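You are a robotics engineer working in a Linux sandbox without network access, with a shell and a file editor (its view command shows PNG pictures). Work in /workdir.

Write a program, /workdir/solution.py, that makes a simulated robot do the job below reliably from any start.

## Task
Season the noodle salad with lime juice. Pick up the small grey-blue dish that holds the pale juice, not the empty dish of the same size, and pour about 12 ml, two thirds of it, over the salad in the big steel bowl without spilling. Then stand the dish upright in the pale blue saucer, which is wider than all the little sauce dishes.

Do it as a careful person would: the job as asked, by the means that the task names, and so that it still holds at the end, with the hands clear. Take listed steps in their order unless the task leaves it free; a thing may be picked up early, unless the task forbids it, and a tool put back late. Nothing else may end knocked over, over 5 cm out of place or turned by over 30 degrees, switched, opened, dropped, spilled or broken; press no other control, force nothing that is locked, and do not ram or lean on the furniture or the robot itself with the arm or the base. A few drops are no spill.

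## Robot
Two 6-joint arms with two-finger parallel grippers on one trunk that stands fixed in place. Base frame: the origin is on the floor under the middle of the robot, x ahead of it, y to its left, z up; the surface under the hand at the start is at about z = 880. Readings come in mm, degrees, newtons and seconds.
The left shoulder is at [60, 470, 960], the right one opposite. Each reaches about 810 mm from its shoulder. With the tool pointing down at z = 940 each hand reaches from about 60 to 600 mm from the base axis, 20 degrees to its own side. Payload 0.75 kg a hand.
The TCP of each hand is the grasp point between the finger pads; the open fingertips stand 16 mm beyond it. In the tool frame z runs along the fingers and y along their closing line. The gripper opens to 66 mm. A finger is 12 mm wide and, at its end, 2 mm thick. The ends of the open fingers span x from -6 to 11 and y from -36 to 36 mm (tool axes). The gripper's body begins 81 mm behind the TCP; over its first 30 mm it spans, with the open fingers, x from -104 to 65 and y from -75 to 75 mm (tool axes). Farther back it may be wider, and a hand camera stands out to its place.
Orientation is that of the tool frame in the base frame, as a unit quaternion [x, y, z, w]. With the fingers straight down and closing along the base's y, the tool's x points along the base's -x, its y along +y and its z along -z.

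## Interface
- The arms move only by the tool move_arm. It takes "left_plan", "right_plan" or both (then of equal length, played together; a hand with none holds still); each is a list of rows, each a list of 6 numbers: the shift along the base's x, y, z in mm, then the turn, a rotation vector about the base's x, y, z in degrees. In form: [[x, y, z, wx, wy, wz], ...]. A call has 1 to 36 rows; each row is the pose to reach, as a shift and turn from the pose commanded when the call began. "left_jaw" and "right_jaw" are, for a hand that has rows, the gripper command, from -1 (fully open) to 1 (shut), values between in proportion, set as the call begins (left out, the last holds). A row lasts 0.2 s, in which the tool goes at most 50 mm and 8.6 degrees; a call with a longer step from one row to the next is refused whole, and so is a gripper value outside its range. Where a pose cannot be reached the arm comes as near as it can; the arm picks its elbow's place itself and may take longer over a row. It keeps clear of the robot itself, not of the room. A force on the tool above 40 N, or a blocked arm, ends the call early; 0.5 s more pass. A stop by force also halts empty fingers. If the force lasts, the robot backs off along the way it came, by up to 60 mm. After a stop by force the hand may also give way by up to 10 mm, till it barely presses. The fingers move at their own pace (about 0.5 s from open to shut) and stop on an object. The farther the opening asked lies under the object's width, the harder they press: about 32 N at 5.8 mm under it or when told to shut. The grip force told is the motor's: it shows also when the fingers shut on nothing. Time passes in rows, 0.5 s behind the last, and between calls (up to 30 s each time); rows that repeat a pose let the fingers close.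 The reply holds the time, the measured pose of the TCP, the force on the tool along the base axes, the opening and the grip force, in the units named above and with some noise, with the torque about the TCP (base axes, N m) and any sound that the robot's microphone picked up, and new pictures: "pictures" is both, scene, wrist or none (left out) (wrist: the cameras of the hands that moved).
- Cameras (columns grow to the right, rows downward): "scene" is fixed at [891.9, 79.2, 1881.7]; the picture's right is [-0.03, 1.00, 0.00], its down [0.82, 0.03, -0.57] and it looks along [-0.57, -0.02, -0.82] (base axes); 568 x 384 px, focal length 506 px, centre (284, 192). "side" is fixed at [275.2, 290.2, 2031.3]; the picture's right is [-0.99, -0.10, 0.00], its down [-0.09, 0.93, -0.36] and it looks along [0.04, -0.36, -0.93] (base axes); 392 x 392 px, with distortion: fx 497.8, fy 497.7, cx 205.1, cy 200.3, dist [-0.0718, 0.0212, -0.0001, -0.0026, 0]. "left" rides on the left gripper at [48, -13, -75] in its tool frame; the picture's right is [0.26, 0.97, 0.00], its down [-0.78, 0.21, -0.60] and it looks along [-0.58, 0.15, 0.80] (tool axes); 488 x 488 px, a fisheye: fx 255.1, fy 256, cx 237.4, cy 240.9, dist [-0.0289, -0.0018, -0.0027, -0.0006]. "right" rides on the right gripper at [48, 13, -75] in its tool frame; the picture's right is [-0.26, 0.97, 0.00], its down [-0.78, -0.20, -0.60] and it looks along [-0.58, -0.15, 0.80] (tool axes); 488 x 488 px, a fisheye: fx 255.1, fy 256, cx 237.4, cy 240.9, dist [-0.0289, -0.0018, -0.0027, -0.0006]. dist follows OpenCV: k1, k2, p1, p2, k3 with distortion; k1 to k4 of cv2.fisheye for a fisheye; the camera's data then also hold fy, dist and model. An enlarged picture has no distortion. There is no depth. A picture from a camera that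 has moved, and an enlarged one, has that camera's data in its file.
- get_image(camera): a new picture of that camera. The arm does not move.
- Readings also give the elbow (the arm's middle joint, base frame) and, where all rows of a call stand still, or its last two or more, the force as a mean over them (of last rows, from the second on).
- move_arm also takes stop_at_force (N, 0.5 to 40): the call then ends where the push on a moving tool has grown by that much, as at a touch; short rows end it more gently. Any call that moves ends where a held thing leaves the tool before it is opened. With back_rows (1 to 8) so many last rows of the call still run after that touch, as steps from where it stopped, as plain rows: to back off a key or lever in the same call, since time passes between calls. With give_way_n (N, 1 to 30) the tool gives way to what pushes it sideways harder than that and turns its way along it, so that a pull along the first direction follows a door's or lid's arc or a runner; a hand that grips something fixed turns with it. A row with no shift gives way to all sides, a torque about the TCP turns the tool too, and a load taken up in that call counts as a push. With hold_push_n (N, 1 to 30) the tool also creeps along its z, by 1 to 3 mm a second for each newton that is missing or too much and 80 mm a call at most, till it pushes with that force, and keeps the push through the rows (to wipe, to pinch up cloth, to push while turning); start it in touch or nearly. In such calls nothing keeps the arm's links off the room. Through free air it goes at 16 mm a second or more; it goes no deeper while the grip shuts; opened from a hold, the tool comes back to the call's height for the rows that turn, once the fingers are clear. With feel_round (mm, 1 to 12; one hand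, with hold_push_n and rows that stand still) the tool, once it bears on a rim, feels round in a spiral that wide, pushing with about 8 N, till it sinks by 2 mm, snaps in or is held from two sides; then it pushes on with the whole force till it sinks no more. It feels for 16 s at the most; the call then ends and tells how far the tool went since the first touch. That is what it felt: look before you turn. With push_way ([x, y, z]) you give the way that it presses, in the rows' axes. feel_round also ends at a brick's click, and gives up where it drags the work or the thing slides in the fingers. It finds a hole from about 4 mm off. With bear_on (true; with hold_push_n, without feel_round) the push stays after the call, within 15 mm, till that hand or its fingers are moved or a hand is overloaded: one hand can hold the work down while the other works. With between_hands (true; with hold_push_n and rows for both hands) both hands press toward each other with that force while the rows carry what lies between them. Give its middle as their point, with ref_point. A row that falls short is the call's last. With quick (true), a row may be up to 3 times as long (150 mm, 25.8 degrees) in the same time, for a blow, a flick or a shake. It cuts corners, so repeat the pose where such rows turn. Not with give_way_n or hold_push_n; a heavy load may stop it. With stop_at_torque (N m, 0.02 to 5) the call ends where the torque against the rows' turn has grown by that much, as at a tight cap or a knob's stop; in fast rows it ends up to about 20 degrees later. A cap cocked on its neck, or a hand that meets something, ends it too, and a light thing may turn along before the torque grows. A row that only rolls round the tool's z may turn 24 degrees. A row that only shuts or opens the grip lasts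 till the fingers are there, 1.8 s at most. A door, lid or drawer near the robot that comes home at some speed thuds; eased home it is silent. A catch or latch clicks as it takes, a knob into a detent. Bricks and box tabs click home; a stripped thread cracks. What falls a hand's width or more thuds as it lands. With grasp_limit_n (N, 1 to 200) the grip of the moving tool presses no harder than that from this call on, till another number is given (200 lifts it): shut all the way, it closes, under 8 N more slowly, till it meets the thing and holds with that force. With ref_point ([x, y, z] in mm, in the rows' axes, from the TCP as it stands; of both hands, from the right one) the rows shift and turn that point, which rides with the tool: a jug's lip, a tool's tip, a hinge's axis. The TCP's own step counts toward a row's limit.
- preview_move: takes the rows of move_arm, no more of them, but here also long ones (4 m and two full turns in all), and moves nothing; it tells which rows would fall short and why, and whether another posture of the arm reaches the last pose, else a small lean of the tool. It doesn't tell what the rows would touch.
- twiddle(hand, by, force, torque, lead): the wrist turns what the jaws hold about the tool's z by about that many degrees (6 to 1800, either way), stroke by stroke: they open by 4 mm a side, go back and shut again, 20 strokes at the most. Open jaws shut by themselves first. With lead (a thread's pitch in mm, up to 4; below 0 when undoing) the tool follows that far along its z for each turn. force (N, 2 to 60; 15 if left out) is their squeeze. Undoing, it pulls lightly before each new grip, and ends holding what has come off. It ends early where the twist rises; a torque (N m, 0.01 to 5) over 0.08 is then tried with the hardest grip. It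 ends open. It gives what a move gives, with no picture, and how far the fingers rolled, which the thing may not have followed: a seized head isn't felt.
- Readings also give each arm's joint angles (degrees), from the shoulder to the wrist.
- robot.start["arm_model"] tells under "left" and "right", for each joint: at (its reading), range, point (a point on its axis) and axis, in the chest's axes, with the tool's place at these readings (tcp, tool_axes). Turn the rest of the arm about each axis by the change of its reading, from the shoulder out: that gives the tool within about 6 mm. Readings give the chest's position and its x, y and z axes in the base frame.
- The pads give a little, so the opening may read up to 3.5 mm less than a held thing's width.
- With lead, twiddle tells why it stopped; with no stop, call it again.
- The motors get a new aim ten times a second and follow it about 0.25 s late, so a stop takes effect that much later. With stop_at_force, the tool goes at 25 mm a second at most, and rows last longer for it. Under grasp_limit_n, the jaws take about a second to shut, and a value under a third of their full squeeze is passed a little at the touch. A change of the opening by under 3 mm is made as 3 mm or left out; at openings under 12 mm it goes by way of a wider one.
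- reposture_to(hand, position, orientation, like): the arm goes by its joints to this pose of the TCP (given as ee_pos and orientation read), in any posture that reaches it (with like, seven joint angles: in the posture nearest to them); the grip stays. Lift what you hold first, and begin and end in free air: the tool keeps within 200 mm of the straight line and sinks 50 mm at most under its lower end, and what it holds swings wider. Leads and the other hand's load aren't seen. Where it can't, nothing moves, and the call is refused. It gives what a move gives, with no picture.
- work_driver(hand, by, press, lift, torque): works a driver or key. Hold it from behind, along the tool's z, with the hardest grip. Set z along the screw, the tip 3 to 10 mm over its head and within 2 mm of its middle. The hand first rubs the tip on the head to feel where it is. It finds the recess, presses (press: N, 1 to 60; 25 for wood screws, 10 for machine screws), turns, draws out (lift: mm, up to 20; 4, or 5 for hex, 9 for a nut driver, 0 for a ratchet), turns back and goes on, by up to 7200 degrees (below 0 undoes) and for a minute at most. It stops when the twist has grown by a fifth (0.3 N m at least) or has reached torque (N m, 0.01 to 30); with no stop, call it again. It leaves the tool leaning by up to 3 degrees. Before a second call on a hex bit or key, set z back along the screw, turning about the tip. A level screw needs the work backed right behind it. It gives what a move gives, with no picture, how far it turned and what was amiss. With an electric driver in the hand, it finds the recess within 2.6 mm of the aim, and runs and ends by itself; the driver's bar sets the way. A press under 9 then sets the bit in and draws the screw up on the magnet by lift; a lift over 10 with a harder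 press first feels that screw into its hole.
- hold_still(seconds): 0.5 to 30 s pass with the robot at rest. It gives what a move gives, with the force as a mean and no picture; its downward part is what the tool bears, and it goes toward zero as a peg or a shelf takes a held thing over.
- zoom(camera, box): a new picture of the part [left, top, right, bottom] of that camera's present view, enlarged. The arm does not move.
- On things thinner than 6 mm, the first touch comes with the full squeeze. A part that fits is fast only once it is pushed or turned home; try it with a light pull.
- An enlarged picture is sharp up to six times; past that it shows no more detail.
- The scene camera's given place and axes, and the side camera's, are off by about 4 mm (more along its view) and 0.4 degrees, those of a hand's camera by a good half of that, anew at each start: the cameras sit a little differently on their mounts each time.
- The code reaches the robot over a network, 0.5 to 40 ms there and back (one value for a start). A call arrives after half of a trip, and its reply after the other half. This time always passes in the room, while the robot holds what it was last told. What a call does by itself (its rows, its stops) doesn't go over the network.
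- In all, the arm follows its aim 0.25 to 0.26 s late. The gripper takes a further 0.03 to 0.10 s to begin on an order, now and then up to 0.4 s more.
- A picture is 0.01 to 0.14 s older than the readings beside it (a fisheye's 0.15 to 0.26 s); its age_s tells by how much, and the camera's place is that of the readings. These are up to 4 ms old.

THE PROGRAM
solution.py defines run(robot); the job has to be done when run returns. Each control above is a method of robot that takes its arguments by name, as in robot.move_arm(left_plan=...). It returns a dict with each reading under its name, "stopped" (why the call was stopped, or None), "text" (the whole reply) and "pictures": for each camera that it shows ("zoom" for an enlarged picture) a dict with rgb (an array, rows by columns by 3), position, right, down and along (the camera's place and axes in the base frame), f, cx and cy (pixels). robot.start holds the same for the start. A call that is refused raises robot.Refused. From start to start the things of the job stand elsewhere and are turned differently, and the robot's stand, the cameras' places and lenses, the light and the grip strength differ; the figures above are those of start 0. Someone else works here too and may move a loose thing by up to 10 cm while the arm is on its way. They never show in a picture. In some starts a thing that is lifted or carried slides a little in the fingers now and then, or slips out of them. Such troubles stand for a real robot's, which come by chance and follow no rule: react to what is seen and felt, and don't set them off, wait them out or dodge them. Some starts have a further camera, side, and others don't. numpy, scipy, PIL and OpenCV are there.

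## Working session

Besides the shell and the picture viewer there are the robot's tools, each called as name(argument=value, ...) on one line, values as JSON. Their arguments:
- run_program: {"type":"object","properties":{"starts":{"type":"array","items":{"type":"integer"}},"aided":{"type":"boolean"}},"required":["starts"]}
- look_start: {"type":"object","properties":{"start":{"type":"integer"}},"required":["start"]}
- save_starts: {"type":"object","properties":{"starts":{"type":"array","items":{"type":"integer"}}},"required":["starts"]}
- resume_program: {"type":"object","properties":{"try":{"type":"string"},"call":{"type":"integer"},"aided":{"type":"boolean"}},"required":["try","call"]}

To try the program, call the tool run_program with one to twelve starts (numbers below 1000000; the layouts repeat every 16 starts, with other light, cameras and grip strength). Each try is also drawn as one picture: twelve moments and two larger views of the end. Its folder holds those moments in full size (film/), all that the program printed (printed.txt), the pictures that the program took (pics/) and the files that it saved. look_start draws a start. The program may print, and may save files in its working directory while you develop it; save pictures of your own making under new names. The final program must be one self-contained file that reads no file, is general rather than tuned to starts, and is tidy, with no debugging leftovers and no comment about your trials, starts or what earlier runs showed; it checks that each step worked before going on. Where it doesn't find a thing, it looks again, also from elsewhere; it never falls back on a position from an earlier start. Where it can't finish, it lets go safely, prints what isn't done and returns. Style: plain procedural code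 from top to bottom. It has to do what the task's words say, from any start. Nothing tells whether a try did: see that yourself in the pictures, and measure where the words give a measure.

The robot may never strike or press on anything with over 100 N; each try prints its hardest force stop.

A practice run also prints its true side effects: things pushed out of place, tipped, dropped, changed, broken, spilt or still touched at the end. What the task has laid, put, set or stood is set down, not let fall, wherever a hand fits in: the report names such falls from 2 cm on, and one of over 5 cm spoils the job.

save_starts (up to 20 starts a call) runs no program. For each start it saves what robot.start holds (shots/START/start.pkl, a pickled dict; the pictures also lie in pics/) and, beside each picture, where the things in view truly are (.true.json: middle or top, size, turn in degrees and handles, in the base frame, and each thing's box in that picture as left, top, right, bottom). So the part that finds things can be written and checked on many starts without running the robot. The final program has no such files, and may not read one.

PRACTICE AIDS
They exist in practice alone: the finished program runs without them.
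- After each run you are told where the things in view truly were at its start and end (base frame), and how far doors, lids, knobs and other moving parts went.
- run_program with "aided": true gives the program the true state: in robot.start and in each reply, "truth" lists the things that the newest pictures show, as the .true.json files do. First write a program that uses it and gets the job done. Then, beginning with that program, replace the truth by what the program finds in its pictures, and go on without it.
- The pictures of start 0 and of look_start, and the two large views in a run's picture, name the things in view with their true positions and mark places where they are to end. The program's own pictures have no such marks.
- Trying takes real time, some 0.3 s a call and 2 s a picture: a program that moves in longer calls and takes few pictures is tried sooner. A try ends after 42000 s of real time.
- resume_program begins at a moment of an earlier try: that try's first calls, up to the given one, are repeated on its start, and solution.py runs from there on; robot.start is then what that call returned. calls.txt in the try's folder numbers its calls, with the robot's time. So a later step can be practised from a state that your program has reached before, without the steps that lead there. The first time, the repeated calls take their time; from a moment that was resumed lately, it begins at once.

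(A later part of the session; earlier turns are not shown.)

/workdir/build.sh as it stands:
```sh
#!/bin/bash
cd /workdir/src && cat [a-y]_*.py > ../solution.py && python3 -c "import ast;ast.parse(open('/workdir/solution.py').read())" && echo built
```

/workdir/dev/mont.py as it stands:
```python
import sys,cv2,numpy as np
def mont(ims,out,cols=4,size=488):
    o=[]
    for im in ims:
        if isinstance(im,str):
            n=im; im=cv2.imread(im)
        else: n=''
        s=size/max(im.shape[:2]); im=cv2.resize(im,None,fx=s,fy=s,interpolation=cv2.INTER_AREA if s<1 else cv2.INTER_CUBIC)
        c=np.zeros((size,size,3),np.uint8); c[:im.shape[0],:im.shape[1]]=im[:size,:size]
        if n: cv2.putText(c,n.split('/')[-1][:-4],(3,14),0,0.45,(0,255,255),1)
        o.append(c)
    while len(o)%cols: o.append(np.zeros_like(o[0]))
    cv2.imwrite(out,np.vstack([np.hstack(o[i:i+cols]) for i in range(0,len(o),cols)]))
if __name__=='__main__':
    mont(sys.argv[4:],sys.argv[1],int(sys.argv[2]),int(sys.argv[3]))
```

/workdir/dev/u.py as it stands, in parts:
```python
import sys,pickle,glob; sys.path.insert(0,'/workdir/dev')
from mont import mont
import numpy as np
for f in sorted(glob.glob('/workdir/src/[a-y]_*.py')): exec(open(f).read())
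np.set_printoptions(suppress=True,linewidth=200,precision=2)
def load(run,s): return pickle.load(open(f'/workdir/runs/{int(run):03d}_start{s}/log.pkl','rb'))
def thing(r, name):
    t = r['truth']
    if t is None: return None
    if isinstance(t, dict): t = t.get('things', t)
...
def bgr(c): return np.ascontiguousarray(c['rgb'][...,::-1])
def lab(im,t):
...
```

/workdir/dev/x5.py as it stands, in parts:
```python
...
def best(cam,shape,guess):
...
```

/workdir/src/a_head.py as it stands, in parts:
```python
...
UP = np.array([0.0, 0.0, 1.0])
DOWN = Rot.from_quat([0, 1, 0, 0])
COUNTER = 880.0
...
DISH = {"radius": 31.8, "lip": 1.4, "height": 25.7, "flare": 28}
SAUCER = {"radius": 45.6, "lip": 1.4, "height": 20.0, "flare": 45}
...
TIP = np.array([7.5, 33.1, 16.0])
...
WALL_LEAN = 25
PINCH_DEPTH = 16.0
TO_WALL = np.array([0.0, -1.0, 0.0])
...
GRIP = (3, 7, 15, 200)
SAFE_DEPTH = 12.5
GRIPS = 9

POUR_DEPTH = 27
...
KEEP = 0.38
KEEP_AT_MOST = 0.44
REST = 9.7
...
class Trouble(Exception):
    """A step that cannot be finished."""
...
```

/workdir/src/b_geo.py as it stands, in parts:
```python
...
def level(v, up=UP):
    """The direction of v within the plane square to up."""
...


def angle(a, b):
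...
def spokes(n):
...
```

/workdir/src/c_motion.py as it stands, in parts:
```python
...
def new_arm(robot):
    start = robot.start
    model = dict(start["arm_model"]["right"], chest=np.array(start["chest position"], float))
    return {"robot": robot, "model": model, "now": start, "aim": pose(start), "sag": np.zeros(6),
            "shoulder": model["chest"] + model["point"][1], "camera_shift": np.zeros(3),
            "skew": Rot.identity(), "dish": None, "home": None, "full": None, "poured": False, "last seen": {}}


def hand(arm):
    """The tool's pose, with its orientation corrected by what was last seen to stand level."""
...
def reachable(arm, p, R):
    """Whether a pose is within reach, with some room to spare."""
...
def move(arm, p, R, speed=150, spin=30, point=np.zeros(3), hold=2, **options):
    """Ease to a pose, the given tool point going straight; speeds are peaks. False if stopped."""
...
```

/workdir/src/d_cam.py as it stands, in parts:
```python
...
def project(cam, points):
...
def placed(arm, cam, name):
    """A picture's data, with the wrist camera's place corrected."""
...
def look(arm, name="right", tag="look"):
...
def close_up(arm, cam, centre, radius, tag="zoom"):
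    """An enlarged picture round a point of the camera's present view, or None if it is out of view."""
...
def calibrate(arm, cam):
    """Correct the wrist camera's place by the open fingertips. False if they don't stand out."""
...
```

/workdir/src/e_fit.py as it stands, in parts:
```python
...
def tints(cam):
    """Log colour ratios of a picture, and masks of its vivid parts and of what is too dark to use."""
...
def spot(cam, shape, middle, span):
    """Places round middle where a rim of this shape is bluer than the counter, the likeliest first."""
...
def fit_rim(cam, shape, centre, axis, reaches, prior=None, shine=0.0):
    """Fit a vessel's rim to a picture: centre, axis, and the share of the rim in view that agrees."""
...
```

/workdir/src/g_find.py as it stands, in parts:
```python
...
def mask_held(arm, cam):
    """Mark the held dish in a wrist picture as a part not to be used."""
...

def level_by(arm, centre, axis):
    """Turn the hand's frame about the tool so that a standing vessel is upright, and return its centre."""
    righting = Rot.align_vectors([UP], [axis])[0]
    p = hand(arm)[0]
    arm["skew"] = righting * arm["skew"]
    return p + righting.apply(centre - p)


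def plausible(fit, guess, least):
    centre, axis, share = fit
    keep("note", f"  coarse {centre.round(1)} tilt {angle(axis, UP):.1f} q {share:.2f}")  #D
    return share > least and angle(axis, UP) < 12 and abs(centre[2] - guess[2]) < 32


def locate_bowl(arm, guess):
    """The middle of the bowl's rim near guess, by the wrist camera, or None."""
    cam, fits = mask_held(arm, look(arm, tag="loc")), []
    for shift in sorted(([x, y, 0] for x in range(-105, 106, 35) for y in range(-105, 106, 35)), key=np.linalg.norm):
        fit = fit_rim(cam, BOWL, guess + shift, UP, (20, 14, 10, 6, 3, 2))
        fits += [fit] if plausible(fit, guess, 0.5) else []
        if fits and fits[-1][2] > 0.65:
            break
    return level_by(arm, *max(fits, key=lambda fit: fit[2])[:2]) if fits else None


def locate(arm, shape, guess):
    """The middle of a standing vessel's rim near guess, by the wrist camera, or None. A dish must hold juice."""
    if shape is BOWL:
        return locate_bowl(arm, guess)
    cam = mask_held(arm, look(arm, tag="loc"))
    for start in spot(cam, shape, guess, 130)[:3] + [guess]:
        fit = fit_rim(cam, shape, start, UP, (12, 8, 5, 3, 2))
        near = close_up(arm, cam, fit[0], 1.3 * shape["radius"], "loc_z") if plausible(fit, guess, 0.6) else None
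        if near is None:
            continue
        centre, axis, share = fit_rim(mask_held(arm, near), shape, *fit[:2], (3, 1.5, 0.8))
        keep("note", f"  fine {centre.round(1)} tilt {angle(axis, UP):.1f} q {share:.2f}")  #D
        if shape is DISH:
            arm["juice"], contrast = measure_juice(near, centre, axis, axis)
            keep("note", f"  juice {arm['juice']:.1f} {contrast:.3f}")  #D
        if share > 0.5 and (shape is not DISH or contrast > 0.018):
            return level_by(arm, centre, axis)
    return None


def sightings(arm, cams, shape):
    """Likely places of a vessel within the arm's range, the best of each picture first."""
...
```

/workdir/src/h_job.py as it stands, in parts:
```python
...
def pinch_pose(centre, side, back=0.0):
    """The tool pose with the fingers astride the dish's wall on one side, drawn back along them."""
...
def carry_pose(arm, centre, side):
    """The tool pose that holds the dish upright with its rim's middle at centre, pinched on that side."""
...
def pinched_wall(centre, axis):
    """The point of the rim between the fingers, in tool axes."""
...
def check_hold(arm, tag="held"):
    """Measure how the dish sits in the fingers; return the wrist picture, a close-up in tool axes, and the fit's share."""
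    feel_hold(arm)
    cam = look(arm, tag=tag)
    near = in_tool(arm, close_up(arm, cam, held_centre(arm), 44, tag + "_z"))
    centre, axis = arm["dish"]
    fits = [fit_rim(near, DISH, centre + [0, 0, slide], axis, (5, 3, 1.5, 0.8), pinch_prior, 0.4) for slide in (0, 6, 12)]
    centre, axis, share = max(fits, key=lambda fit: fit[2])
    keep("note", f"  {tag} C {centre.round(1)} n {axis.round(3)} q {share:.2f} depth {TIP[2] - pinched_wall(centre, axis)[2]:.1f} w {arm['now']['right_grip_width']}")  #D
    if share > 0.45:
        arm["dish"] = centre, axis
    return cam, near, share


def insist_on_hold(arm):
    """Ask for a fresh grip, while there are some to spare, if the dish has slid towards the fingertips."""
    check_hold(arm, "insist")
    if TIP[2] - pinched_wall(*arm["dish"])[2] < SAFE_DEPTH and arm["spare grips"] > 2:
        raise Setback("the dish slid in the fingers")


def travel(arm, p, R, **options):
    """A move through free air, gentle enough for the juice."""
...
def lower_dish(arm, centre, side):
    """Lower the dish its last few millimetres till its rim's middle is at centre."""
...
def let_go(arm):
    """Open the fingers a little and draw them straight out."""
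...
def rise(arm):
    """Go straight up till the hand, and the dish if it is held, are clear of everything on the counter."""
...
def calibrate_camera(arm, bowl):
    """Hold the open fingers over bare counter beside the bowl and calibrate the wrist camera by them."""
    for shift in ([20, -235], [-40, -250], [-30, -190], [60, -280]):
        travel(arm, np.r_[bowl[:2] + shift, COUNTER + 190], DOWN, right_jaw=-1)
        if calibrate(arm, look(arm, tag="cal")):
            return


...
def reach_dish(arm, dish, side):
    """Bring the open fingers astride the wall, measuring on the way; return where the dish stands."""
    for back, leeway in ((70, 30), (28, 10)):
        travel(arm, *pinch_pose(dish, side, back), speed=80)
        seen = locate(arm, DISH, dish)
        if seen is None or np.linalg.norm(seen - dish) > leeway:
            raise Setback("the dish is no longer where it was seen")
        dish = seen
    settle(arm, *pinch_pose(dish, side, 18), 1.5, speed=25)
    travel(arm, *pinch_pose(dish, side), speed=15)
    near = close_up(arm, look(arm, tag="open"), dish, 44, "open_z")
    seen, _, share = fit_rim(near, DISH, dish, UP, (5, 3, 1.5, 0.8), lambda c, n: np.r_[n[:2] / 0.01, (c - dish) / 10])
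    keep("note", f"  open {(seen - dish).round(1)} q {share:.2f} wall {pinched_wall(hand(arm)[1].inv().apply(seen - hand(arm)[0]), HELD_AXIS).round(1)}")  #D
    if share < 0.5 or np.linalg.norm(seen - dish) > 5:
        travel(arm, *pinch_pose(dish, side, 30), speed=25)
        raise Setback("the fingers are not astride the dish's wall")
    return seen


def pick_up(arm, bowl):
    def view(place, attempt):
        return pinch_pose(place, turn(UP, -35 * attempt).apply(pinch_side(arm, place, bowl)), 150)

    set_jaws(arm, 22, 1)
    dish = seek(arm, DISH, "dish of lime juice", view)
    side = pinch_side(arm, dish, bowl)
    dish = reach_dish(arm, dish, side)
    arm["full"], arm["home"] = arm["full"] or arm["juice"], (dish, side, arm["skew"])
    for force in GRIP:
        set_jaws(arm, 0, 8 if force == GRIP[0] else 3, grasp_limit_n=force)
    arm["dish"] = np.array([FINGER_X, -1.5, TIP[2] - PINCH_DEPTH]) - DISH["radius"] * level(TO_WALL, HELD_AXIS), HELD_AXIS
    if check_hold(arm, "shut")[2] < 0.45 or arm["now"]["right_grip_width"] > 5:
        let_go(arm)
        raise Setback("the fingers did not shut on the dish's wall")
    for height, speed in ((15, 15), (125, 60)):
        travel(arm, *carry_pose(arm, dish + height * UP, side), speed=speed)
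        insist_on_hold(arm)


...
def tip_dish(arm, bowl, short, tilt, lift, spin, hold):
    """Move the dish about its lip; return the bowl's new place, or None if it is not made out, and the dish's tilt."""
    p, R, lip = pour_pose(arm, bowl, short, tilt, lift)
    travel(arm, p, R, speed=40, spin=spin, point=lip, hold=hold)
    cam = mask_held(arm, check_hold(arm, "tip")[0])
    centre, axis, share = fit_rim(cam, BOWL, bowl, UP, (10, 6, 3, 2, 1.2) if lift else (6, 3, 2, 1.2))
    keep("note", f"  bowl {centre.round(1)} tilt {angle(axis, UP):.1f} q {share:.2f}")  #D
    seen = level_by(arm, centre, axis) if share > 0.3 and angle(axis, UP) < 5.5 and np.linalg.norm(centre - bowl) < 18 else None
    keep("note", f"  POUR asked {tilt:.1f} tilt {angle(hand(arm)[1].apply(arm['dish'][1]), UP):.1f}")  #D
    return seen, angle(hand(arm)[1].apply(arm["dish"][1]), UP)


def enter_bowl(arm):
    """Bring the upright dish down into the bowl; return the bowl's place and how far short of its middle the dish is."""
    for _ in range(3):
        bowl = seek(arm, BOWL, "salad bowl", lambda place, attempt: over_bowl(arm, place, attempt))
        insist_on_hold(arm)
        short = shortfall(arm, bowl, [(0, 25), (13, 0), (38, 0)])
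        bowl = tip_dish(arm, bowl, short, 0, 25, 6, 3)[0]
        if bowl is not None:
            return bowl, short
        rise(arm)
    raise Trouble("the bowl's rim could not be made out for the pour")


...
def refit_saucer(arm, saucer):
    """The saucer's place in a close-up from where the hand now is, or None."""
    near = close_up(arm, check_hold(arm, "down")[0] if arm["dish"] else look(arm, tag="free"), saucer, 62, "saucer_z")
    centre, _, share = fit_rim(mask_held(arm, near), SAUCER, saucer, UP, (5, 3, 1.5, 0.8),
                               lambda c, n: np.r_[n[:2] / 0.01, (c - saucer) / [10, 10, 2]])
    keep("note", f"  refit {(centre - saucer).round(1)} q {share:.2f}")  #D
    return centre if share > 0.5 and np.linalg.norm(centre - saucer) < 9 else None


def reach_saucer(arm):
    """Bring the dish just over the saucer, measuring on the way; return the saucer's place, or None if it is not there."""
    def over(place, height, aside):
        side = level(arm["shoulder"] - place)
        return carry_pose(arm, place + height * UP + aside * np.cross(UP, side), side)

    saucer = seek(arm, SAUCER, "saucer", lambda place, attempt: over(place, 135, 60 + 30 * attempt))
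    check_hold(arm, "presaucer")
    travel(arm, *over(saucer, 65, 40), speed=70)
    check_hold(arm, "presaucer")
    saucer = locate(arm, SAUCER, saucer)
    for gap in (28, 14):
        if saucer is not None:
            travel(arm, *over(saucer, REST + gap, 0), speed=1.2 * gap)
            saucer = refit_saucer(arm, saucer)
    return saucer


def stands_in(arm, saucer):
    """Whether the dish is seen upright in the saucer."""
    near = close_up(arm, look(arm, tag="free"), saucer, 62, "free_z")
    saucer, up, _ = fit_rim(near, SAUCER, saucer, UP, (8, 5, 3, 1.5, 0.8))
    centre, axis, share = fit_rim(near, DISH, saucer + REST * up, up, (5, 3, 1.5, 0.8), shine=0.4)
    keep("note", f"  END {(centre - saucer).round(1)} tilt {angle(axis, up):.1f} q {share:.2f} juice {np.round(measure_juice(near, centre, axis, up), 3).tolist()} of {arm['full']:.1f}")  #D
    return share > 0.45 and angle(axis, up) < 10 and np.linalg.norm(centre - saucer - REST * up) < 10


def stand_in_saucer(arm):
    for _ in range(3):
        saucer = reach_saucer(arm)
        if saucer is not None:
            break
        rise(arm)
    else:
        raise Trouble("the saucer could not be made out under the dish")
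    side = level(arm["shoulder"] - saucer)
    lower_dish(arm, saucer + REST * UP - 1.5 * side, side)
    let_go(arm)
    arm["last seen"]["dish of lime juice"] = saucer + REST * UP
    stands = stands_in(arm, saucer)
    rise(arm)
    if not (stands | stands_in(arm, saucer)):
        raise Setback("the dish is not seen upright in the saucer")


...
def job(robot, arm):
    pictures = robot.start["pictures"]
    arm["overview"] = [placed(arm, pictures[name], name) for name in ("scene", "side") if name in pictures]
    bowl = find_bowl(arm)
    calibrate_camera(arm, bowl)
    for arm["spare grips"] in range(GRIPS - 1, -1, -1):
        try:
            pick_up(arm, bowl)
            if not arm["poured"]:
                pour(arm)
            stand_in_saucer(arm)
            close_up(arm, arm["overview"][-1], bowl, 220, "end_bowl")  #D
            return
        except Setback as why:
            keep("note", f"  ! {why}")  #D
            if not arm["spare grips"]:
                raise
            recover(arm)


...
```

```bash
cd /workdir/dev && sed -i "s/asked,meas=map(float,re.findall(r'-?\[\\\\d.\]+',po))/asked,meas=map(float,re.findall(r'-?[\\\\d.]+',po)[:2])/" t1.py && python3 t1.py
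```

```text
013 11 12:-0.3,+0.4 18:+0.2,+0.8 21:+0.1,+1.0 25:-1.9,+0.7 30:-0.7,+0.3 31:-0.2,+0.2 33:+0.7,+1.0 36:+0.4,+1.3
013 2 12:+0.0,-0.0 18:+0.8,+0.4 21:+0.3,+0.1 25:+0.0,-0.3 28:+0.0,-0.6 31:-0.4,-1.0 34:+0.0,-0.9 37:-0.1,-1.1
013 5 15:-1.4,-1.3 19:-1.3,-1.3 23:-0.2,-1.1 26:-1.1,-2.1 29:-0.7,-2.0 31:-1.0,-1.9 35:-0.9,-2.0 38:-0.9,-2.2
013 8 12:+0.1,+0.6 19:-1.7,-0.8 23:-0.6,+0.2 25:-0.5,-0.3 28:-0.5,-0.2 31:-0.2,-0.0 34:-0.6,-0.5 38:-1.0,-0.8
015 17 
015 20 12:+0.0,+0.8 19:-0.6,+0.3 26:-0.5,+0.3 30:+0.0,+0.4 33:-0.1,+0.4
015 21 13:-0.5,-1.2 20:-0.7,-1.4 27:-1.0,-1.6 31:-0.8,-1.4 34:-0.6,-1.2
015 23 11:+0.4,+1.0 18:+0.5,+1.0 26:-0.4,-0.3 30:+0.8,+0.5 33:+0.1,+0.4
015 24 11:+0.1,+0.8 17:+0.9,+1.9 24:+2.4,+1.1 28:+1.4,+1.5 31:+2.0,+1.8 10:+0.9,+1.7 17:+0.6,+1.7 24:+1.6,+1.7 29:+1.7,+1.7 33:+0.1,+0.7 35:+0.8,+1.2
015 25 12:-0.2,+0.3 18:-0.2,+0.7 25:-1.2,-0.4 31:-0.9,-0.4 33:-0.3,+0.3
015 26 12:-0.1,+0.5 19:-0.3,+0.3 26:-0.3,-0.2 30:-0.1,+0.2 33:+0.3,+0.6
015 29 11:+0.2,+0.9 18:-0.9,+1.3 25:-0.5,+1.2 30:+0.0,+0.6 33:-1.8,+0.5 36:-0.5,+0.2
015 30 12:-0.6,+0.1 18:+0.1,+0.4 26:-0.3,-0.3 30:-0.8,-0.4 33:-0.7,-0.4
015 31 12:-0.3,+0.6 19:-0.2,+0.4 26:+0.0,+0.4 30:+0.6,+0.4 33:+0.8,+0.3
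015 35 12:+0.1,+0.2 19:+0.0,+0.4 26:-0.2,+0.1 30:+0.2,+0.5 32:+0.8,+1.3
015 44 12:-0.7,+0.5 19:-0.6,+0.3 26:-0.8,-0.3 30:-0.2,+0.6 34:-0.7,-0.2
fit -0.1 0.77 2.0
first -0.0 1.0 2.2
prev -0.16 0.95 2.8
avg fit/prev -0.13 0.81 2.1
avg fit/first -0.05 0.82 1.9
```

```bash
cd /workdir/dev && cat > t2.py <<'EOF'
from u import *
import re
for run in ('013','015'):
  for d in sorted(glob.glob(f'/workdir/runs/{run}_start*')):
    s=int(d.split('start')[1]); L=load(run,s)
    N=[n for t,n in L if t=='note']
    for i,n in enumerate(N):
        if n.startswith('  open'):
            w=re.findall(r'-?[\d.]+',n.split('wall')[1]); seen=n.split('q')[0]
            dep=[(m.split()[0],re.search(r'depth (\S+)',m)[1],re.search(r' w (\S+)',m)[1]) for m in N[i:] if ' depth ' in m][:4]
            err=re.search(r'err \[([^\]]*)\]',N[i-1])[1].split()[:3]
            ps=[re.search(r'p \[([^\]]*)\]',m)[1] for m in N[i+1:i+5]]
            print(run,s,seen,'err',err,'open depth %.1f'%(16-float(w[2])),'y',w[1],'|',' '.join(f'{a}/{b}' for _,a,b in dep),'| z',ps[0].split()[-1],ps[-1].split()[-1])
EOF
python3 t2.py
```

```text
013 11   open [-0.3  0.3  0. ]  err ['0.6', '0.6', '0.8'] open depth 16.0 y -2.1 | 17.9/3.0 17.1/2.6 8.4/2.6 8.8/2.2 | z 904.5 904.5
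013 11   open [-0.  -0.1 -0.1]  err ['-0.9', '0.1', '-1.1'] open depth 17.7 y -1.5 | 19.0/3.0 18.0/3.0 18.8/3.0 17.5/3.0 | z 903.3 903.2
013 2   open [-0.4  0.2 -0.8]  err ['0.1', '1.', '2.'] open depth 14.4 y -3.6 | 15.8/2.9 15.2/2.9 15.0/2.9 16.0/2.9 | z 915.6 915.2
013 5   open [-0.2  0.6 -0.1]  err ['-0.7', '0.2', '-0.8'] open depth 17.1 y -0.9 | 18.3/3.1 17.9/3.1 18.0/3.1 16.1/3.1 | z 901.6 901.9
013 8   open [ 0.3  0.2 -0.6]  err ['1.5', '-0.6', '1.1'] open depth 14.7 y -1.4 | 16.0/2.9 15.4/2.9 15.1/2.9 15.0/2.9 | z 909.5 909.5
015 20   open [ 0.3  0.1 -0.2]  err ['-0.2', '0.3', '-1.3'] open depth 17.8 y -1.3 | 19.4/3.1 18.9/3.1 19.3/3.1 19.0/3.1 | z 904.4 904.4
015 21   open [-0.6  0.4 -0.2]  err ['-0.6', '-0.6', '-0.5'] open depth 16.6 y -0.6 | 18.6/3.2 17.5/2.9 17.5/2.9 17.5/2.9 | z 901.5 901.4
015 23   open [ 0.2 -0.  -0.1]  err ['-0.9', '0.3', '-0.1'] open depth 16.7 y -1.6 | 17.2/2.9 16.6/2.9 17.6/2.9 16.9/2.9 | z 906.4 906.4
015 24   open [ 0.3  0.2 -0.4]  err ['-2.6', '-0.5', '-2.3'] open depth 18.4 y -0.3 | 20.4/3.1 19.7/3.1 20.4/3.1 19.5/3.1 | z 905.3 906.1
015 25   open [ 0.1  0.3 -0.4]  err ['0.2', '1.2', '0.7'] open depth 16.1 y -2.8 | 16.5/3.1 16.7/3.1 16.6/3.1 14.7/2.9 | z 910.6 910.6
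015 26   open [ 0.2 -0.5 -0.4]  err ['0.6', '-0.9', '-0.7'] open depth 17.0 y -1.4 | 16.3/2.9 16.4/2.9 16.8/2.9 17.0/2.9 | z 905.8 905.8
015 29   open [-0.2  0.2 -0.1]  err ['-0.2', '0.6', '-0.2'] open depth 16.9 y -1.9 | 18.4/3.2 16.9/3.0 14.4/3.0 13.9/3.0 | z 906.9 906.9
015 30   open [-0.1  0.4 -0.2]  err ['1.7', '0.4', '1.2'] open depth 15.5 y -2.3 | 16.0/3.0 15.1/3.0 15.1/3.0 15.8/3.0 | z 908.1 908.1
015 31   open [ 0.1 -0.5 -0.9]  err ['1.', '0.2', '1.5'] open depth 14.9 y -3.6 | 14.2/3.1 14.2/3.1 14.9/3.1 15.2/3.1 | z 910.1 910.2
015 35   open [ 1.1  0.8 -0.3]  err ['-1.2', '0.6', '-0.5'] open depth 16.9 y -1.9 | 18.5/2.9 17.8/2.8 17.6/2.8 13.2/2.6 | z 899.6 899.8
015 44   open [ 0.   0.1 -0.4]  err ['-0.2', '-0.4', '-0.8'] open depth 17.1 y -1. | 17.7/2.9 17.0/2.9 17.8/2.9 17.8/2.9 | z 908.7 908.8
```

```bash
cd /workdir/dev && cat > t3.py <<'EOF'
from u import *
L=load('015',29); o=[]
P=[(t,c) for t,c in L if t in('loc','loc_z')][:9]
for t,c in P: o.append(lab(bgr(c),t))
mont(o,'m.png',5,330)
EOF
python3 t3.py
```

```text
(no output)
```

View /workdir/dev/m.png

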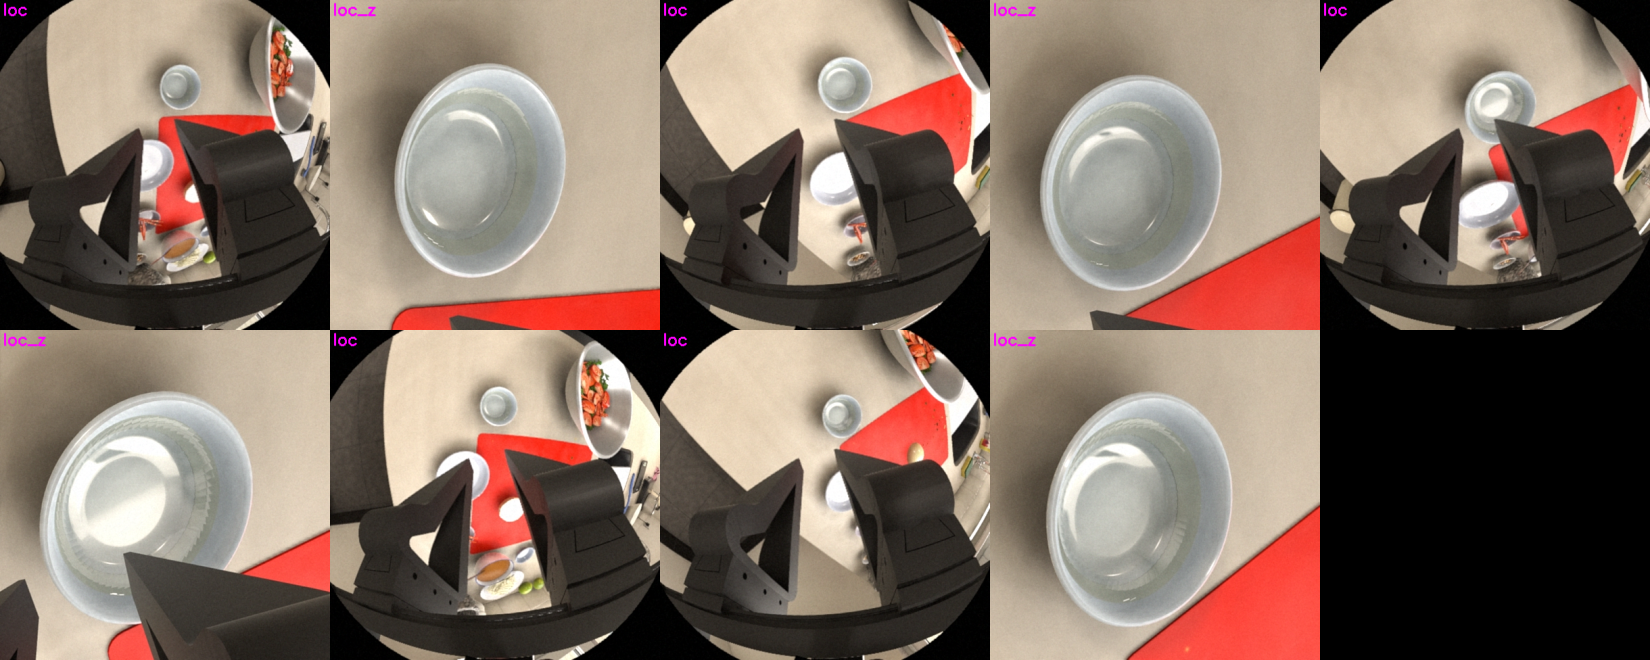

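```bash
cd /workdir/dev && cat > t3.py <<'EOF'
from u import *
L=load('015',29); o=[]
P=[(t,c) for t,c in L if t in('loc','loc_z')][:9]
def draw(c,ce,ax,col,im):
    for u_,v_ in project(c,ce+(DISH['radius']+1.4)*spokes(ax)): cv2.circle(im,(int(u_),int(v_)),1,col,-1)
for k in (0,2):
    cam,near=P[k][1],P[k+1][1]
    guess=np.array([432,-116,905.7])
    print(cam['position'], near['position'], spot(cam,DISH,guess,130))
    for st in spot(cam,DISH,guess,130)[:1]+[guess]:
        f=fit_rim(cam,DISH,st,UP,(12,8,5,3,2)); g=fit_rim(near,DISH,*f[:2],(3,1.5,.8)); print(f,g)
        im=bgr(near).copy(); draw(near,*f[:2],(0,0,255),im); draw(near,*g[:2],(0,255,0),im); o.append(im)
    f=fit_rim(near,DISH,st,UP,(12,8,5,3,1.5,.8)); print('direct',f)
mont(o,'m.png',4,400)
EOF
python3 t3.py
```

```text
[ 412.89 -243.76 1122.67] [ 412.89 -243.76 1122.67] [array([ 431.19, -112.84,  905.7 ]), array([ 550.44, -154.57,  905.7 ])]
(array([ 430.79, -115.92,  912.55]), array([ 0.01, -0.02,  1.  ]), np.float64(1.0)) (array([ 431.43, -114.27,  911.19]), array([ 0.02, -0.03,  1.  ]), np.float64(1.0))
(array([ 430.79, -115.92,  912.55]), array([ 0.01, -0.02,  1.  ]), np.float64(1.0)) (array([ 431.43, -114.27,  911.19]), array([ 0.02, -0.03,  1.  ]), np.float64(1.0))
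direct (array([ 431.42, -114.27,  911.19]), array([ 0.02, -0.03,  1.  ]), np.float64(1.0))
[ 384.32 -195.   1085.81] [ 384.32 -195.   1085.81] [array([443.11, -98.92, 905.7 ]), array([ 552.43, -172.46,  905.7 ])]
(array([ 439.34, -106.13,  918.  ]), array([-0.08, -0.12,  0.99]), np.float64(1.0)) (array([ 440.17, -105.38,  917.03]), array([-0.08, -0.13,  0.99]), np.float64(1.0))
(array([ 439.34, -106.15,  918.03]), array([-0.07, -0.12,  0.99]), np.float64(1.0)) (array([ 440.17, -105.38,  917.03]), array([-0.08, -0.13,  0.99]), np.float64(1.0))
direct (array([ 441.85, -102.75,  896.94]), array([0.12, 0.2 , 0.97]), np.float64(0.4166666666666667))
```

View /workdir/dev/m.png

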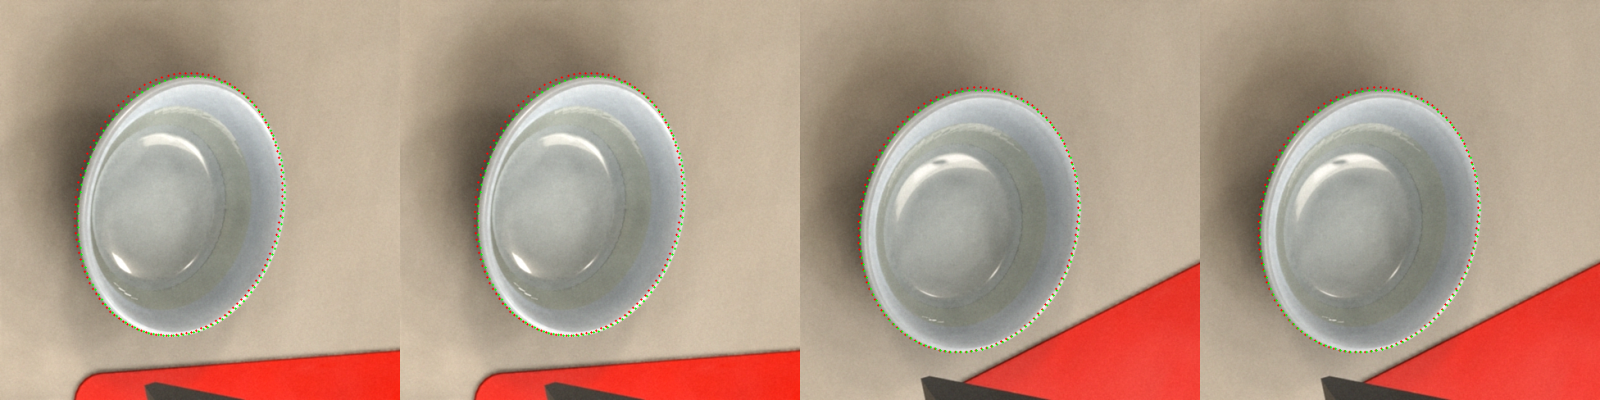

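```bash
cd /workdir/dev && cat > t4.py <<'EOF'
from u import *
import re
from multiprocessing import Pool
def items():
    out=[]
    for run in ('013','014','015'):
      for d in sorted(glob.glob(f'/workdir/runs/{run}_start*')):
        s=int(d.split('start')[1]); out.append((run,s))
    return out
def work(a):
    run,s=a; L=load(run,s); rng=np.random.default_rng(s); res=[]
    for i,(t,c) in enumerate(L):
        if t!='loc': continue
        N=[]
        for tt,n in L[i+1:]:
            if tt=='note' and n.startswith('t '): break
            if tt=='note': N.append(n)
        fine=[n for n in N if n.startswith('  fine')]
        if not fine: continue
        shape=DISH if any('juice' in n for n in N) else SAUCER
        tr=thing(c,'lime' if shape is DISH else 'saucer')
        if tr is None: continue
        ref=np.r_[tr['centre'][:2],880+shape['height']]
        arm={'dish':c['dish'],'now':c['state'],'skew':c['skew']}
        cam=mask_held(arm,c); r={}
        for k in range(5):
            guess=ref+rng.normal(0,[8,8,3])
            sp=spot(cam,shape,guess,130); sp=[p for p in sp if np.linalg.norm(p-ref)<40]
            st=sp[0] if sp else guess
            for name,re_ in (('A',(12,8,5,3,2)),('B',(6,4,3,2)),('C',(8,5,3,2))):
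                r.setdefault(name,[]).append(fit_rim(cam,shape,st,UP,re_))
        allf=[f for v in r.values() for f in v]; best=max(allf,key=lambda f:f[2])
        bad=lambda f: np.linalg.norm(f[0]-best[0])>4
        ab=[max(x,key=lambda f:f[2]) for x in zip(r['A'],r['B'])]
        res.append((run,s,'D' if shape is DISH else 'S',round(best[2],2),[[round(f[2],2) for f in r[n] if bad(f)] for n in 'ABC'],[round(f[2],2) for f in ab if bad(f)]))
    return res
if __name__=='__main__':
    with Pool(8) as p: R=sum(p.map(work,items()),[])
    print(len(R), 'best q min', sorted(r[3] for r in R)[:12])
    for r in R:
        if any(r[4]) : print(r)
EOF
nproc; time python3 t4.py 2>&1 | sed 's/np.float64//g'
```

```text
2
multiprocessing.pool.RemoteTraceback: 
"""
Traceback (most recent call last):
  File "/workdir/dev/t4.py", line 23, in work
    ref=np.r_[tr['centre'][:2],880+shape['height']]
              ~~^^^^^^^^^^
KeyError: 'centre'
"""

The above exception was the direct cause of the following exception:

Traceback (most recent call last):
  File "/workdir/dev/t4.py", line 38, in <module>
    with Pool(8) as p: R=sum(p.map(work,items()),[])
                             ~~~~~^^^^^^^^^^^^^^
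KeyError: 'centre'
real	0m27.833s
user	0m51.053s
sys	0m1.471s
```

```bash
cd /workdir/dev && python3 -c "
from u import *
L=load('015',29)
c=[c for t,c in L if t=='saucer_z'][0]
for a in c['truth']: print(a)
" | cut -c1-250
```

```text
{'name': 'grey-blue dish of lime juice', 'centre': [556.0, -169.0, 922.0], 'size': [66.0, 66.0, 27.0], 'yaw': -25.0, 'tilt': 1, 'foot_top_z': [908.0, 936.0]}
{'name': 'big steel salad bowl', 'centre': [360.0, 120.0, 929.0], 'size': [278.0, 278.0, 98.0], 'yaw': -90.0, 'tilt': 0, 'foot_top_z': [880.0, 978.0]}
{'name': 'saucer', 'top': [555.0, -169.0, 884.0], 'size': [53.0, 53.0], 'yaw': -90.0}
{'name': 'pale blue saucer', 'centre': [555.0, -169.0, 891.0], 'size': [94.0, 94.0, 21.0], 'yaw': -90.0, 'tilt': 1, 'foot_top_z': [880.0, 902.0]}
{'name': 'strip of chilli', 'centre': [683.0, -168.0, 896.0], 'size': [59.0, 25.0, 10.0], 'yaw': -88.0, 'tilt': 10, 'foot_top_z': [886.0, 907.0]}
{'name': 'lilac dish of chilli strips', 'centre': [684.0, -178.0, 890.0], 'size': [65.0, 65.0, 21.0], 'yaw': -90.0, 'tilt': 0, 'foot_top_z': [880.0, 901.0]}
{'name': 'strip of chilli', 'centre': [690.0, -171.0, 895.0], 'size': [57.0, 31.0, 10.0], 'yaw': -89.0, 'tilt': 13, 'foot_top_z': [884.0, 907.0]}
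{'name': 'half onion', 'centre': [634.0, -65.0, 895.0], 'size': [60.0, 56.0, 27.0], 'yaw': -90.0, 'tilt': 0, 'foot_top_z': [881.0, 909.0]}
{'name': 'strip of chilli', 'centre': [707.0, -183.0, 901.0], 'size': [9.0, 51.0, 10.0], 'yaw': -90.0, 'tilt': 7, 'foot_top_z': [893.0, 909.0]}
{'name': 'strip of chilli', 'centre': [707.0, -187.0, 899.0], 'size': [10.0, 49.0, 10.0], 'yaw': -91.0, 'tilt': 26, 'foot_top_z': [884.0, 914.0]}
{'name': 'half onion', 'centre': [626.0, 26.0, 895.0], 'size': [55.0, 61.0, 27.0], 'yaw': -90.0, 'tilt': 0, 'foot_top_z': [881.0, 908.0]}
{'name': 'red cutting mat', 'centre': [630.0, 36.0, 881.0], 'size': [362.0, 286.0, 2.0], 'yaw': -92.0, 'tilt': 0, 'foot_top_z': [880.0, 881.0]}
{'name': 'steel spoon', 'centre': [784.0, -140.0, 926.0], 'size': [160.0, 33.0, 12.0], 'yaw': -117.0, 'tilt': 30, 'foot_top_z': [881.0, 971.0]}
{'name': 'strip of chilli', 'centre': [380.0, 49.0, 909.0], 'size': [11.0, 49.0, 3.0], 'yaw': 34.0, 'tilt': 90, 'foot_top_z': [899.0, 919.0]}
{'name': 'pinch of chopped herbs', 'centre': [399.0, 63.0, 916.0], 'size': [36.0, 40.0, 11.0], 'yaw': 85.0, 'tilt': 8, 'foot_top_z': [907.0, 924.0]}
{'name': 'pinch of chopped herbs', 'centre': [401.0, 60.0, 903.0], 'size': [42.0, 43.0, 11.0], 'yaw': -92.0, 'tilt': 0, 'foot_top_z': [897.0, 908.0]}
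```

```bash
cd /workdir/dev && sed -i "s/else 'saucer')/else 'blue saucer')/; s/Pool(8)/Pool(2)/" t4.py && time python3 t4.py 2>&1 | sed 's/np.float64//g'
```

```text
122 best q min [(0.69), (0.89), (0.91), (0.93), (0.95), (0.96), (0.97), (0.97), (0.97), (0.97), (0.97), (0.98)]
('015', 35, 'D', (0.69), [[(0.64), (0.64), (0.66), (0.66), (0.66)], [], []], [])
real	0m40.242s
user	1m15.969s
sys	0m0.719s
```

```bash
cd /workdir/dev && cat > t3.py <<'EOF'
from u import *
L=load('015',29); o=[]
st=L[0][1]
class R: start=st
arm=new_arm(R)
ov=[placed(arm,st['pictures'][n],n) for n in ('scene','side') if n in st['pictures']]
guess=sightings(arm,ov,DISH)[0]; print(guess)
P=[(t,c) for t,c in L if t in('loc','loc_z')][:9]
def draw(c,ce,ax,col,im):
    for u_,v_ in project(c,ce+(DISH['radius']+1.4)*spokes(ax)): cv2.circle(im,(int(u_),int(v_)),1,col,-1)
cam,near=P[0][1],P[1][1]
sp=spot(cam,DISH,guess,130); print(sp)
for re_ in ((12,),(12,8),(12,8,5,3,2),(8,5,3,2),(6,4,3,2)):
    f=fit_rim(cam,DISH,sp[0],UP,re_); print(re_,f)
    im=bgr(near).copy(); draw(near,sp[0],UP,(255,0,0),im); draw(near,*f[:2],(0,0,255),im); o.append(im)
t=tints(near)['blue']; o.append(cv2.cvtColor(np.clip((t+.4)*400,0,255).astype(np.uint8),cv2.COLOR_GRAY2BGR))
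mont(o,'m.png',6,280)
EOF
python3 t3.py
```

```text
[ 421.54 -120.51  905.7 ]
[array([ 432.65, -111.39,  905.7 ]), array([ 549.91, -153.12,  905.7 ])]
(12,) (array([ 431.4 , -123.17,  925.36]), array([-0.01,  0.09,  1.  ]), np.float64(0.9333333333333333))
(12, 8) (array([ 431.68, -126.05,  930.43]), array([-0.01,  0.12,  0.99]), np.float64(0.8833333333333333))
(12, 8, 5, 3, 2) (array([ 432.04, -128.73,  934.79]), array([-0.  ,  0.14,  0.99]), np.float64(0.65))
(8, 5, 3, 2) (array([ 430.79, -115.92,  912.55]), array([ 0.01, -0.02,  1.  ]), np.float64(1.0))
(6, 4, 3, 2) (array([ 430.79, -115.92,  912.55]), array([ 0.01, -0.02,  1.  ]), np.float64(1.0))
```

View /workdir/dev/m.png

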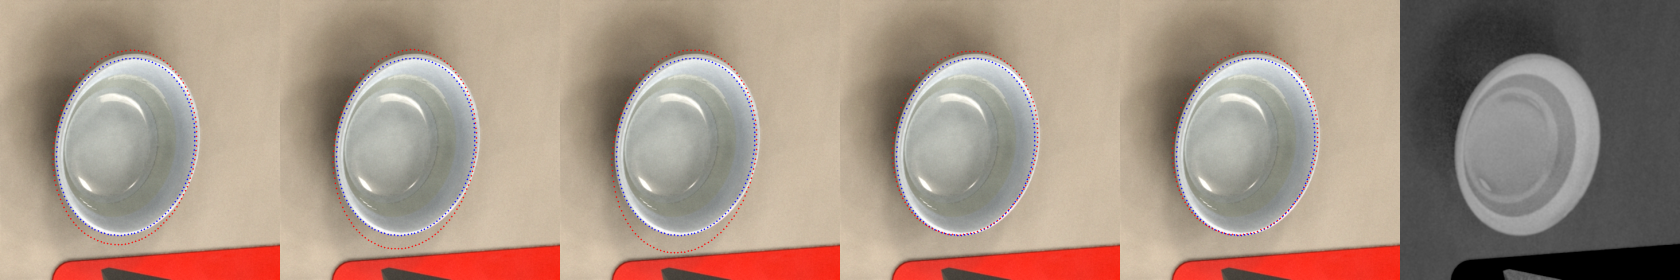

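```bash
cd /workdir && cp -r src src_old3 && python3 - <<'EOF'
import re
def sub(f,a,b):
    s=open(f).read(); assert s.count(a)==1,(f,a,s.count(a)); open(f,'w').write(s.replace(a,b))
A='src/a_head.py';G='src/g_find.py';H='src/h_job.py';C='src/c_motion.py'
sub(A,'PINCH_DEPTH = 16.0','PINCH_DEPTH = 17.2')
sub(A,'SAFE_DEPTH = 12.5\nGRIPS = 9\n','DEPTH_AT_LIFT = 15.5\nDEPTH_AT_BOWL = 13.0\nREGRIPS = 8\n')
sub(A,'KEEP_AT_MOST = 0.44','KEEP_AT_MOST = 0.43')
sub(C,'"poured": False, "last seen": {}}','"poured": False,\n            "regrips": 0, "last seen": {}}')
sub(G,'''def level_by(arm, centre, axis):
    """Turn the hand's frame about the tool so that a standing vessel is upright, and return its centre."""
    righting = Rot.align_vectors([UP], [axis])[0]
    p = hand(arm)[0]
    arm["skew"] = righting * arm["skew"]
''','''def level_by(arm, centre, axis, trust=1.0):
    """Turn the hand's frame about the tool so that a standing vessel is upright, and return its centre."""
    righting = Rot.align_vectors([UP], [axis])[0]
    p = hand(arm)[0]
    arm["skew"] = Rot.from_rotvec(trust * righting.as_rotvec()) * arm["skew"]
''')
sub(G,'''        fit = fit_rim(cam, shape, start, UP, (12, 8, 5, 3, 2))
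        near = close_up(arm, cam, fit[0], 1.3 * shape["radius"], "loc_z") if plausible(fit, guess, 0.6) else None
''','''        fit = best_of(fit_rim(cam, shape, start, UP, reaches) for reaches in ((6, 4, 3, 2), (12, 8, 5, 3, 2)))
        near = close_up(arm, cam, fit[0], 1.3 * shape["radius"], "loc_z") if plausible(fit, guess, 0.67) else None
''')
sub(G,'if share > 0.5 and (shape is not DISH','if share > 0.6 and (shape is not DISH')
sub(G,'level_by(arm, *max(fits, key=lambda fit: fit[2])[:2])','level_by(arm, *best_of(fits)[:2])')
sub(G,'def plausible(','def best_of(fits):\n    return max(fits, key=lambda fit: fit[2])\n\n\ndef plausible(')
sub(H,'''    fits = [fit_rim(near, DISH, centre + [0, 0, slide], axis, (5, 3, 1.5, 0.8), pinch_prior, 0.4) for slide in (0, 6, 12)]
    centre, axis, share = max(fits, key=lambda fit: fit[2])
''','''    centre, axis, share = best_of(fit_rim(near, DISH, centre + [0, 0, slide], axis, (5, 3, 1.5, 0.8), pinch_prior, 0.4)
                                  for slide in (0, 6, 12))
''')
sub(H,'''def insist_on_hold(arm):
    """Ask for a fresh grip, while there are some to spare, if the dish has slid towards the fingertips."""
    check_hold(arm, "insist")
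    if TIP[2] - pinched_wall(*arm["dish"])[2] < SAFE_DEPTH and arm["spare grips"] > 2:
''','''def insist_on_hold(arm, depth):
    """Ask for a fresh grip if the dish has slid towards the fingertips, the less readily the more there were."""
    check_hold(arm, "insist")
    if TIP[2] - pinched_wall(*arm["dish"])[2] < depth - 0.6 * arm["regrips"] and arm["regrips"] < REGRIPS - 2:
''')
sub(H,'''        travel(arm, *carry_pose(arm, dish + height * UP, side), speed=speed)
        insist_on_hold(arm)
''','''        travel(arm, *carry_pose(arm, dish + height * UP, side), speed=speed)
        insist_on_hold(arm, DEPTH_AT_LIFT)
''')
sub(H,'''        insist_on_hold(arm)
        short''','''        insist_on_hold(arm, DEPTH_AT_BOWL)
        short''')
sub(H,'''        travel(arm, np.r_[bowl[:2] + shift, COUNTER + 190], DOWN, right_jaw=-1)
        if calibrate(arm, look(arm, tag="cal")):
            return
''','''        place = np.r_[bowl[:2] + shift, COUNTER + 150]
        if reachable(arm, place, DOWN) and move(arm, place, DOWN, 200, 35, right_jaw=-1) and calibrate(arm, look(arm, tag="cal")):
            return
''')
sub(H,'''    travel(arm, *pinch_pose(dish, side), speed=15)
    near''','''    for _ in range(3):
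        travel(arm, *pinch_pose(dish, side), speed=15)
        if hand(arm)[0][2] < pinch_pose(dish, side)[0][2] + 0.6:
            break
    near''')
sub(H,'for back, leeway in ((70, 30), (28, 10)):','for back, leeway in ((70, 35), (28, 14)):')
sub(H,'''    seen = level_by(arm, centre, axis) if share > 0.3 and angle(axis, UP) < 5.5 and np.linalg.norm(centre - bowl) < 18 else None
''','''    seen, trust = None, 0.5 if tilt else 1.0
    if share > 0.3 and angle(axis, UP) < 5.5 and np.linalg.norm(centre - bowl) < 18:
        seen = bowl + trust * (level_by(arm, centre, axis, trust) - bowl)
''')
sub(H,'''def stand_in_saucer(arm):
    for _ in range(3):
        saucer = reach_saucer(arm)
        if saucer is not None:
            break
        rise(arm)
    else:
        raise Trouble("the saucer could not be made out under the dish")
    side = level(arm["shoulder"] - saucer)
    lower_dish(arm, saucer + REST * UP - 1.5 * side, side)
    let_go(arm)
    arm["last seen"]["dish of lime juice"] = saucer + REST * UP
''','''def lower_into_saucer(arm):
    for _ in range(3):
        saucer = reach_saucer(arm)
        if saucer is not None:
            side = level(arm["shoulder"] - saucer)
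            return lower_dish(arm, saucer + REST * UP - 1.5 * side, side)
        rise(arm)
    raise Trouble("the saucer could not be made out under the dish")


def stand_in_saucer(arm):
    """Set the dish down in the saucer and look whether it stands there, also if it left the fingers early."""
    try:
        lower_into_saucer(arm)
    except Setback:
        if arm["dish"] or "saucer" not in arm["last seen"]:
            raise
    let_go(arm)
    saucer = arm["last seen"]["saucer"]
    arm["last seen"]["dish of lime juice"] = saucer + REST * UP
''')
sub(H,'''        if saucer is not None:
            travel(arm, *over(saucer, REST + gap, 0), speed=1.2 * gap)
            saucer = refit_saucer(arm, saucer)
    return saucer
''','''        if saucer is not None:
            arm["last seen"]["saucer"] = saucer
            travel(arm, *over(saucer, REST + gap, 0), speed=1.2 * gap)
            saucer = refit_saucer(arm, saucer)
    return saucer
''')
sub(H,'''    near = close_up(arm, look(arm, tag="free"), saucer, 62, "free_z")
    saucer, up''','''    near = close_up(arm, look(arm, tag="free"), saucer, 62, "free_z")
    if near is None:
        return False
    saucer, up''')
sub(H,'''    for arm["spare grips"] in range(GRIPS - 1, -1, -1):
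''','''    while True:
''')
sub(H,'''            if not arm["spare grips"]:
                raise
''','''            if arm["regrips"] == REGRIPS:
                raise
            arm["regrips"] += 1
''')
sub(H,'''    near = close_up(arm, check_hold(arm, "down")[0] if arm["dish"] else look(arm, tag="free"), saucer, 62, "saucer_z")
''','''    near = close_up(arm, check_hold(arm, "down")[0], saucer, 62, "saucer_z")
''')
EOF
./build.sh
```

```text
built
```

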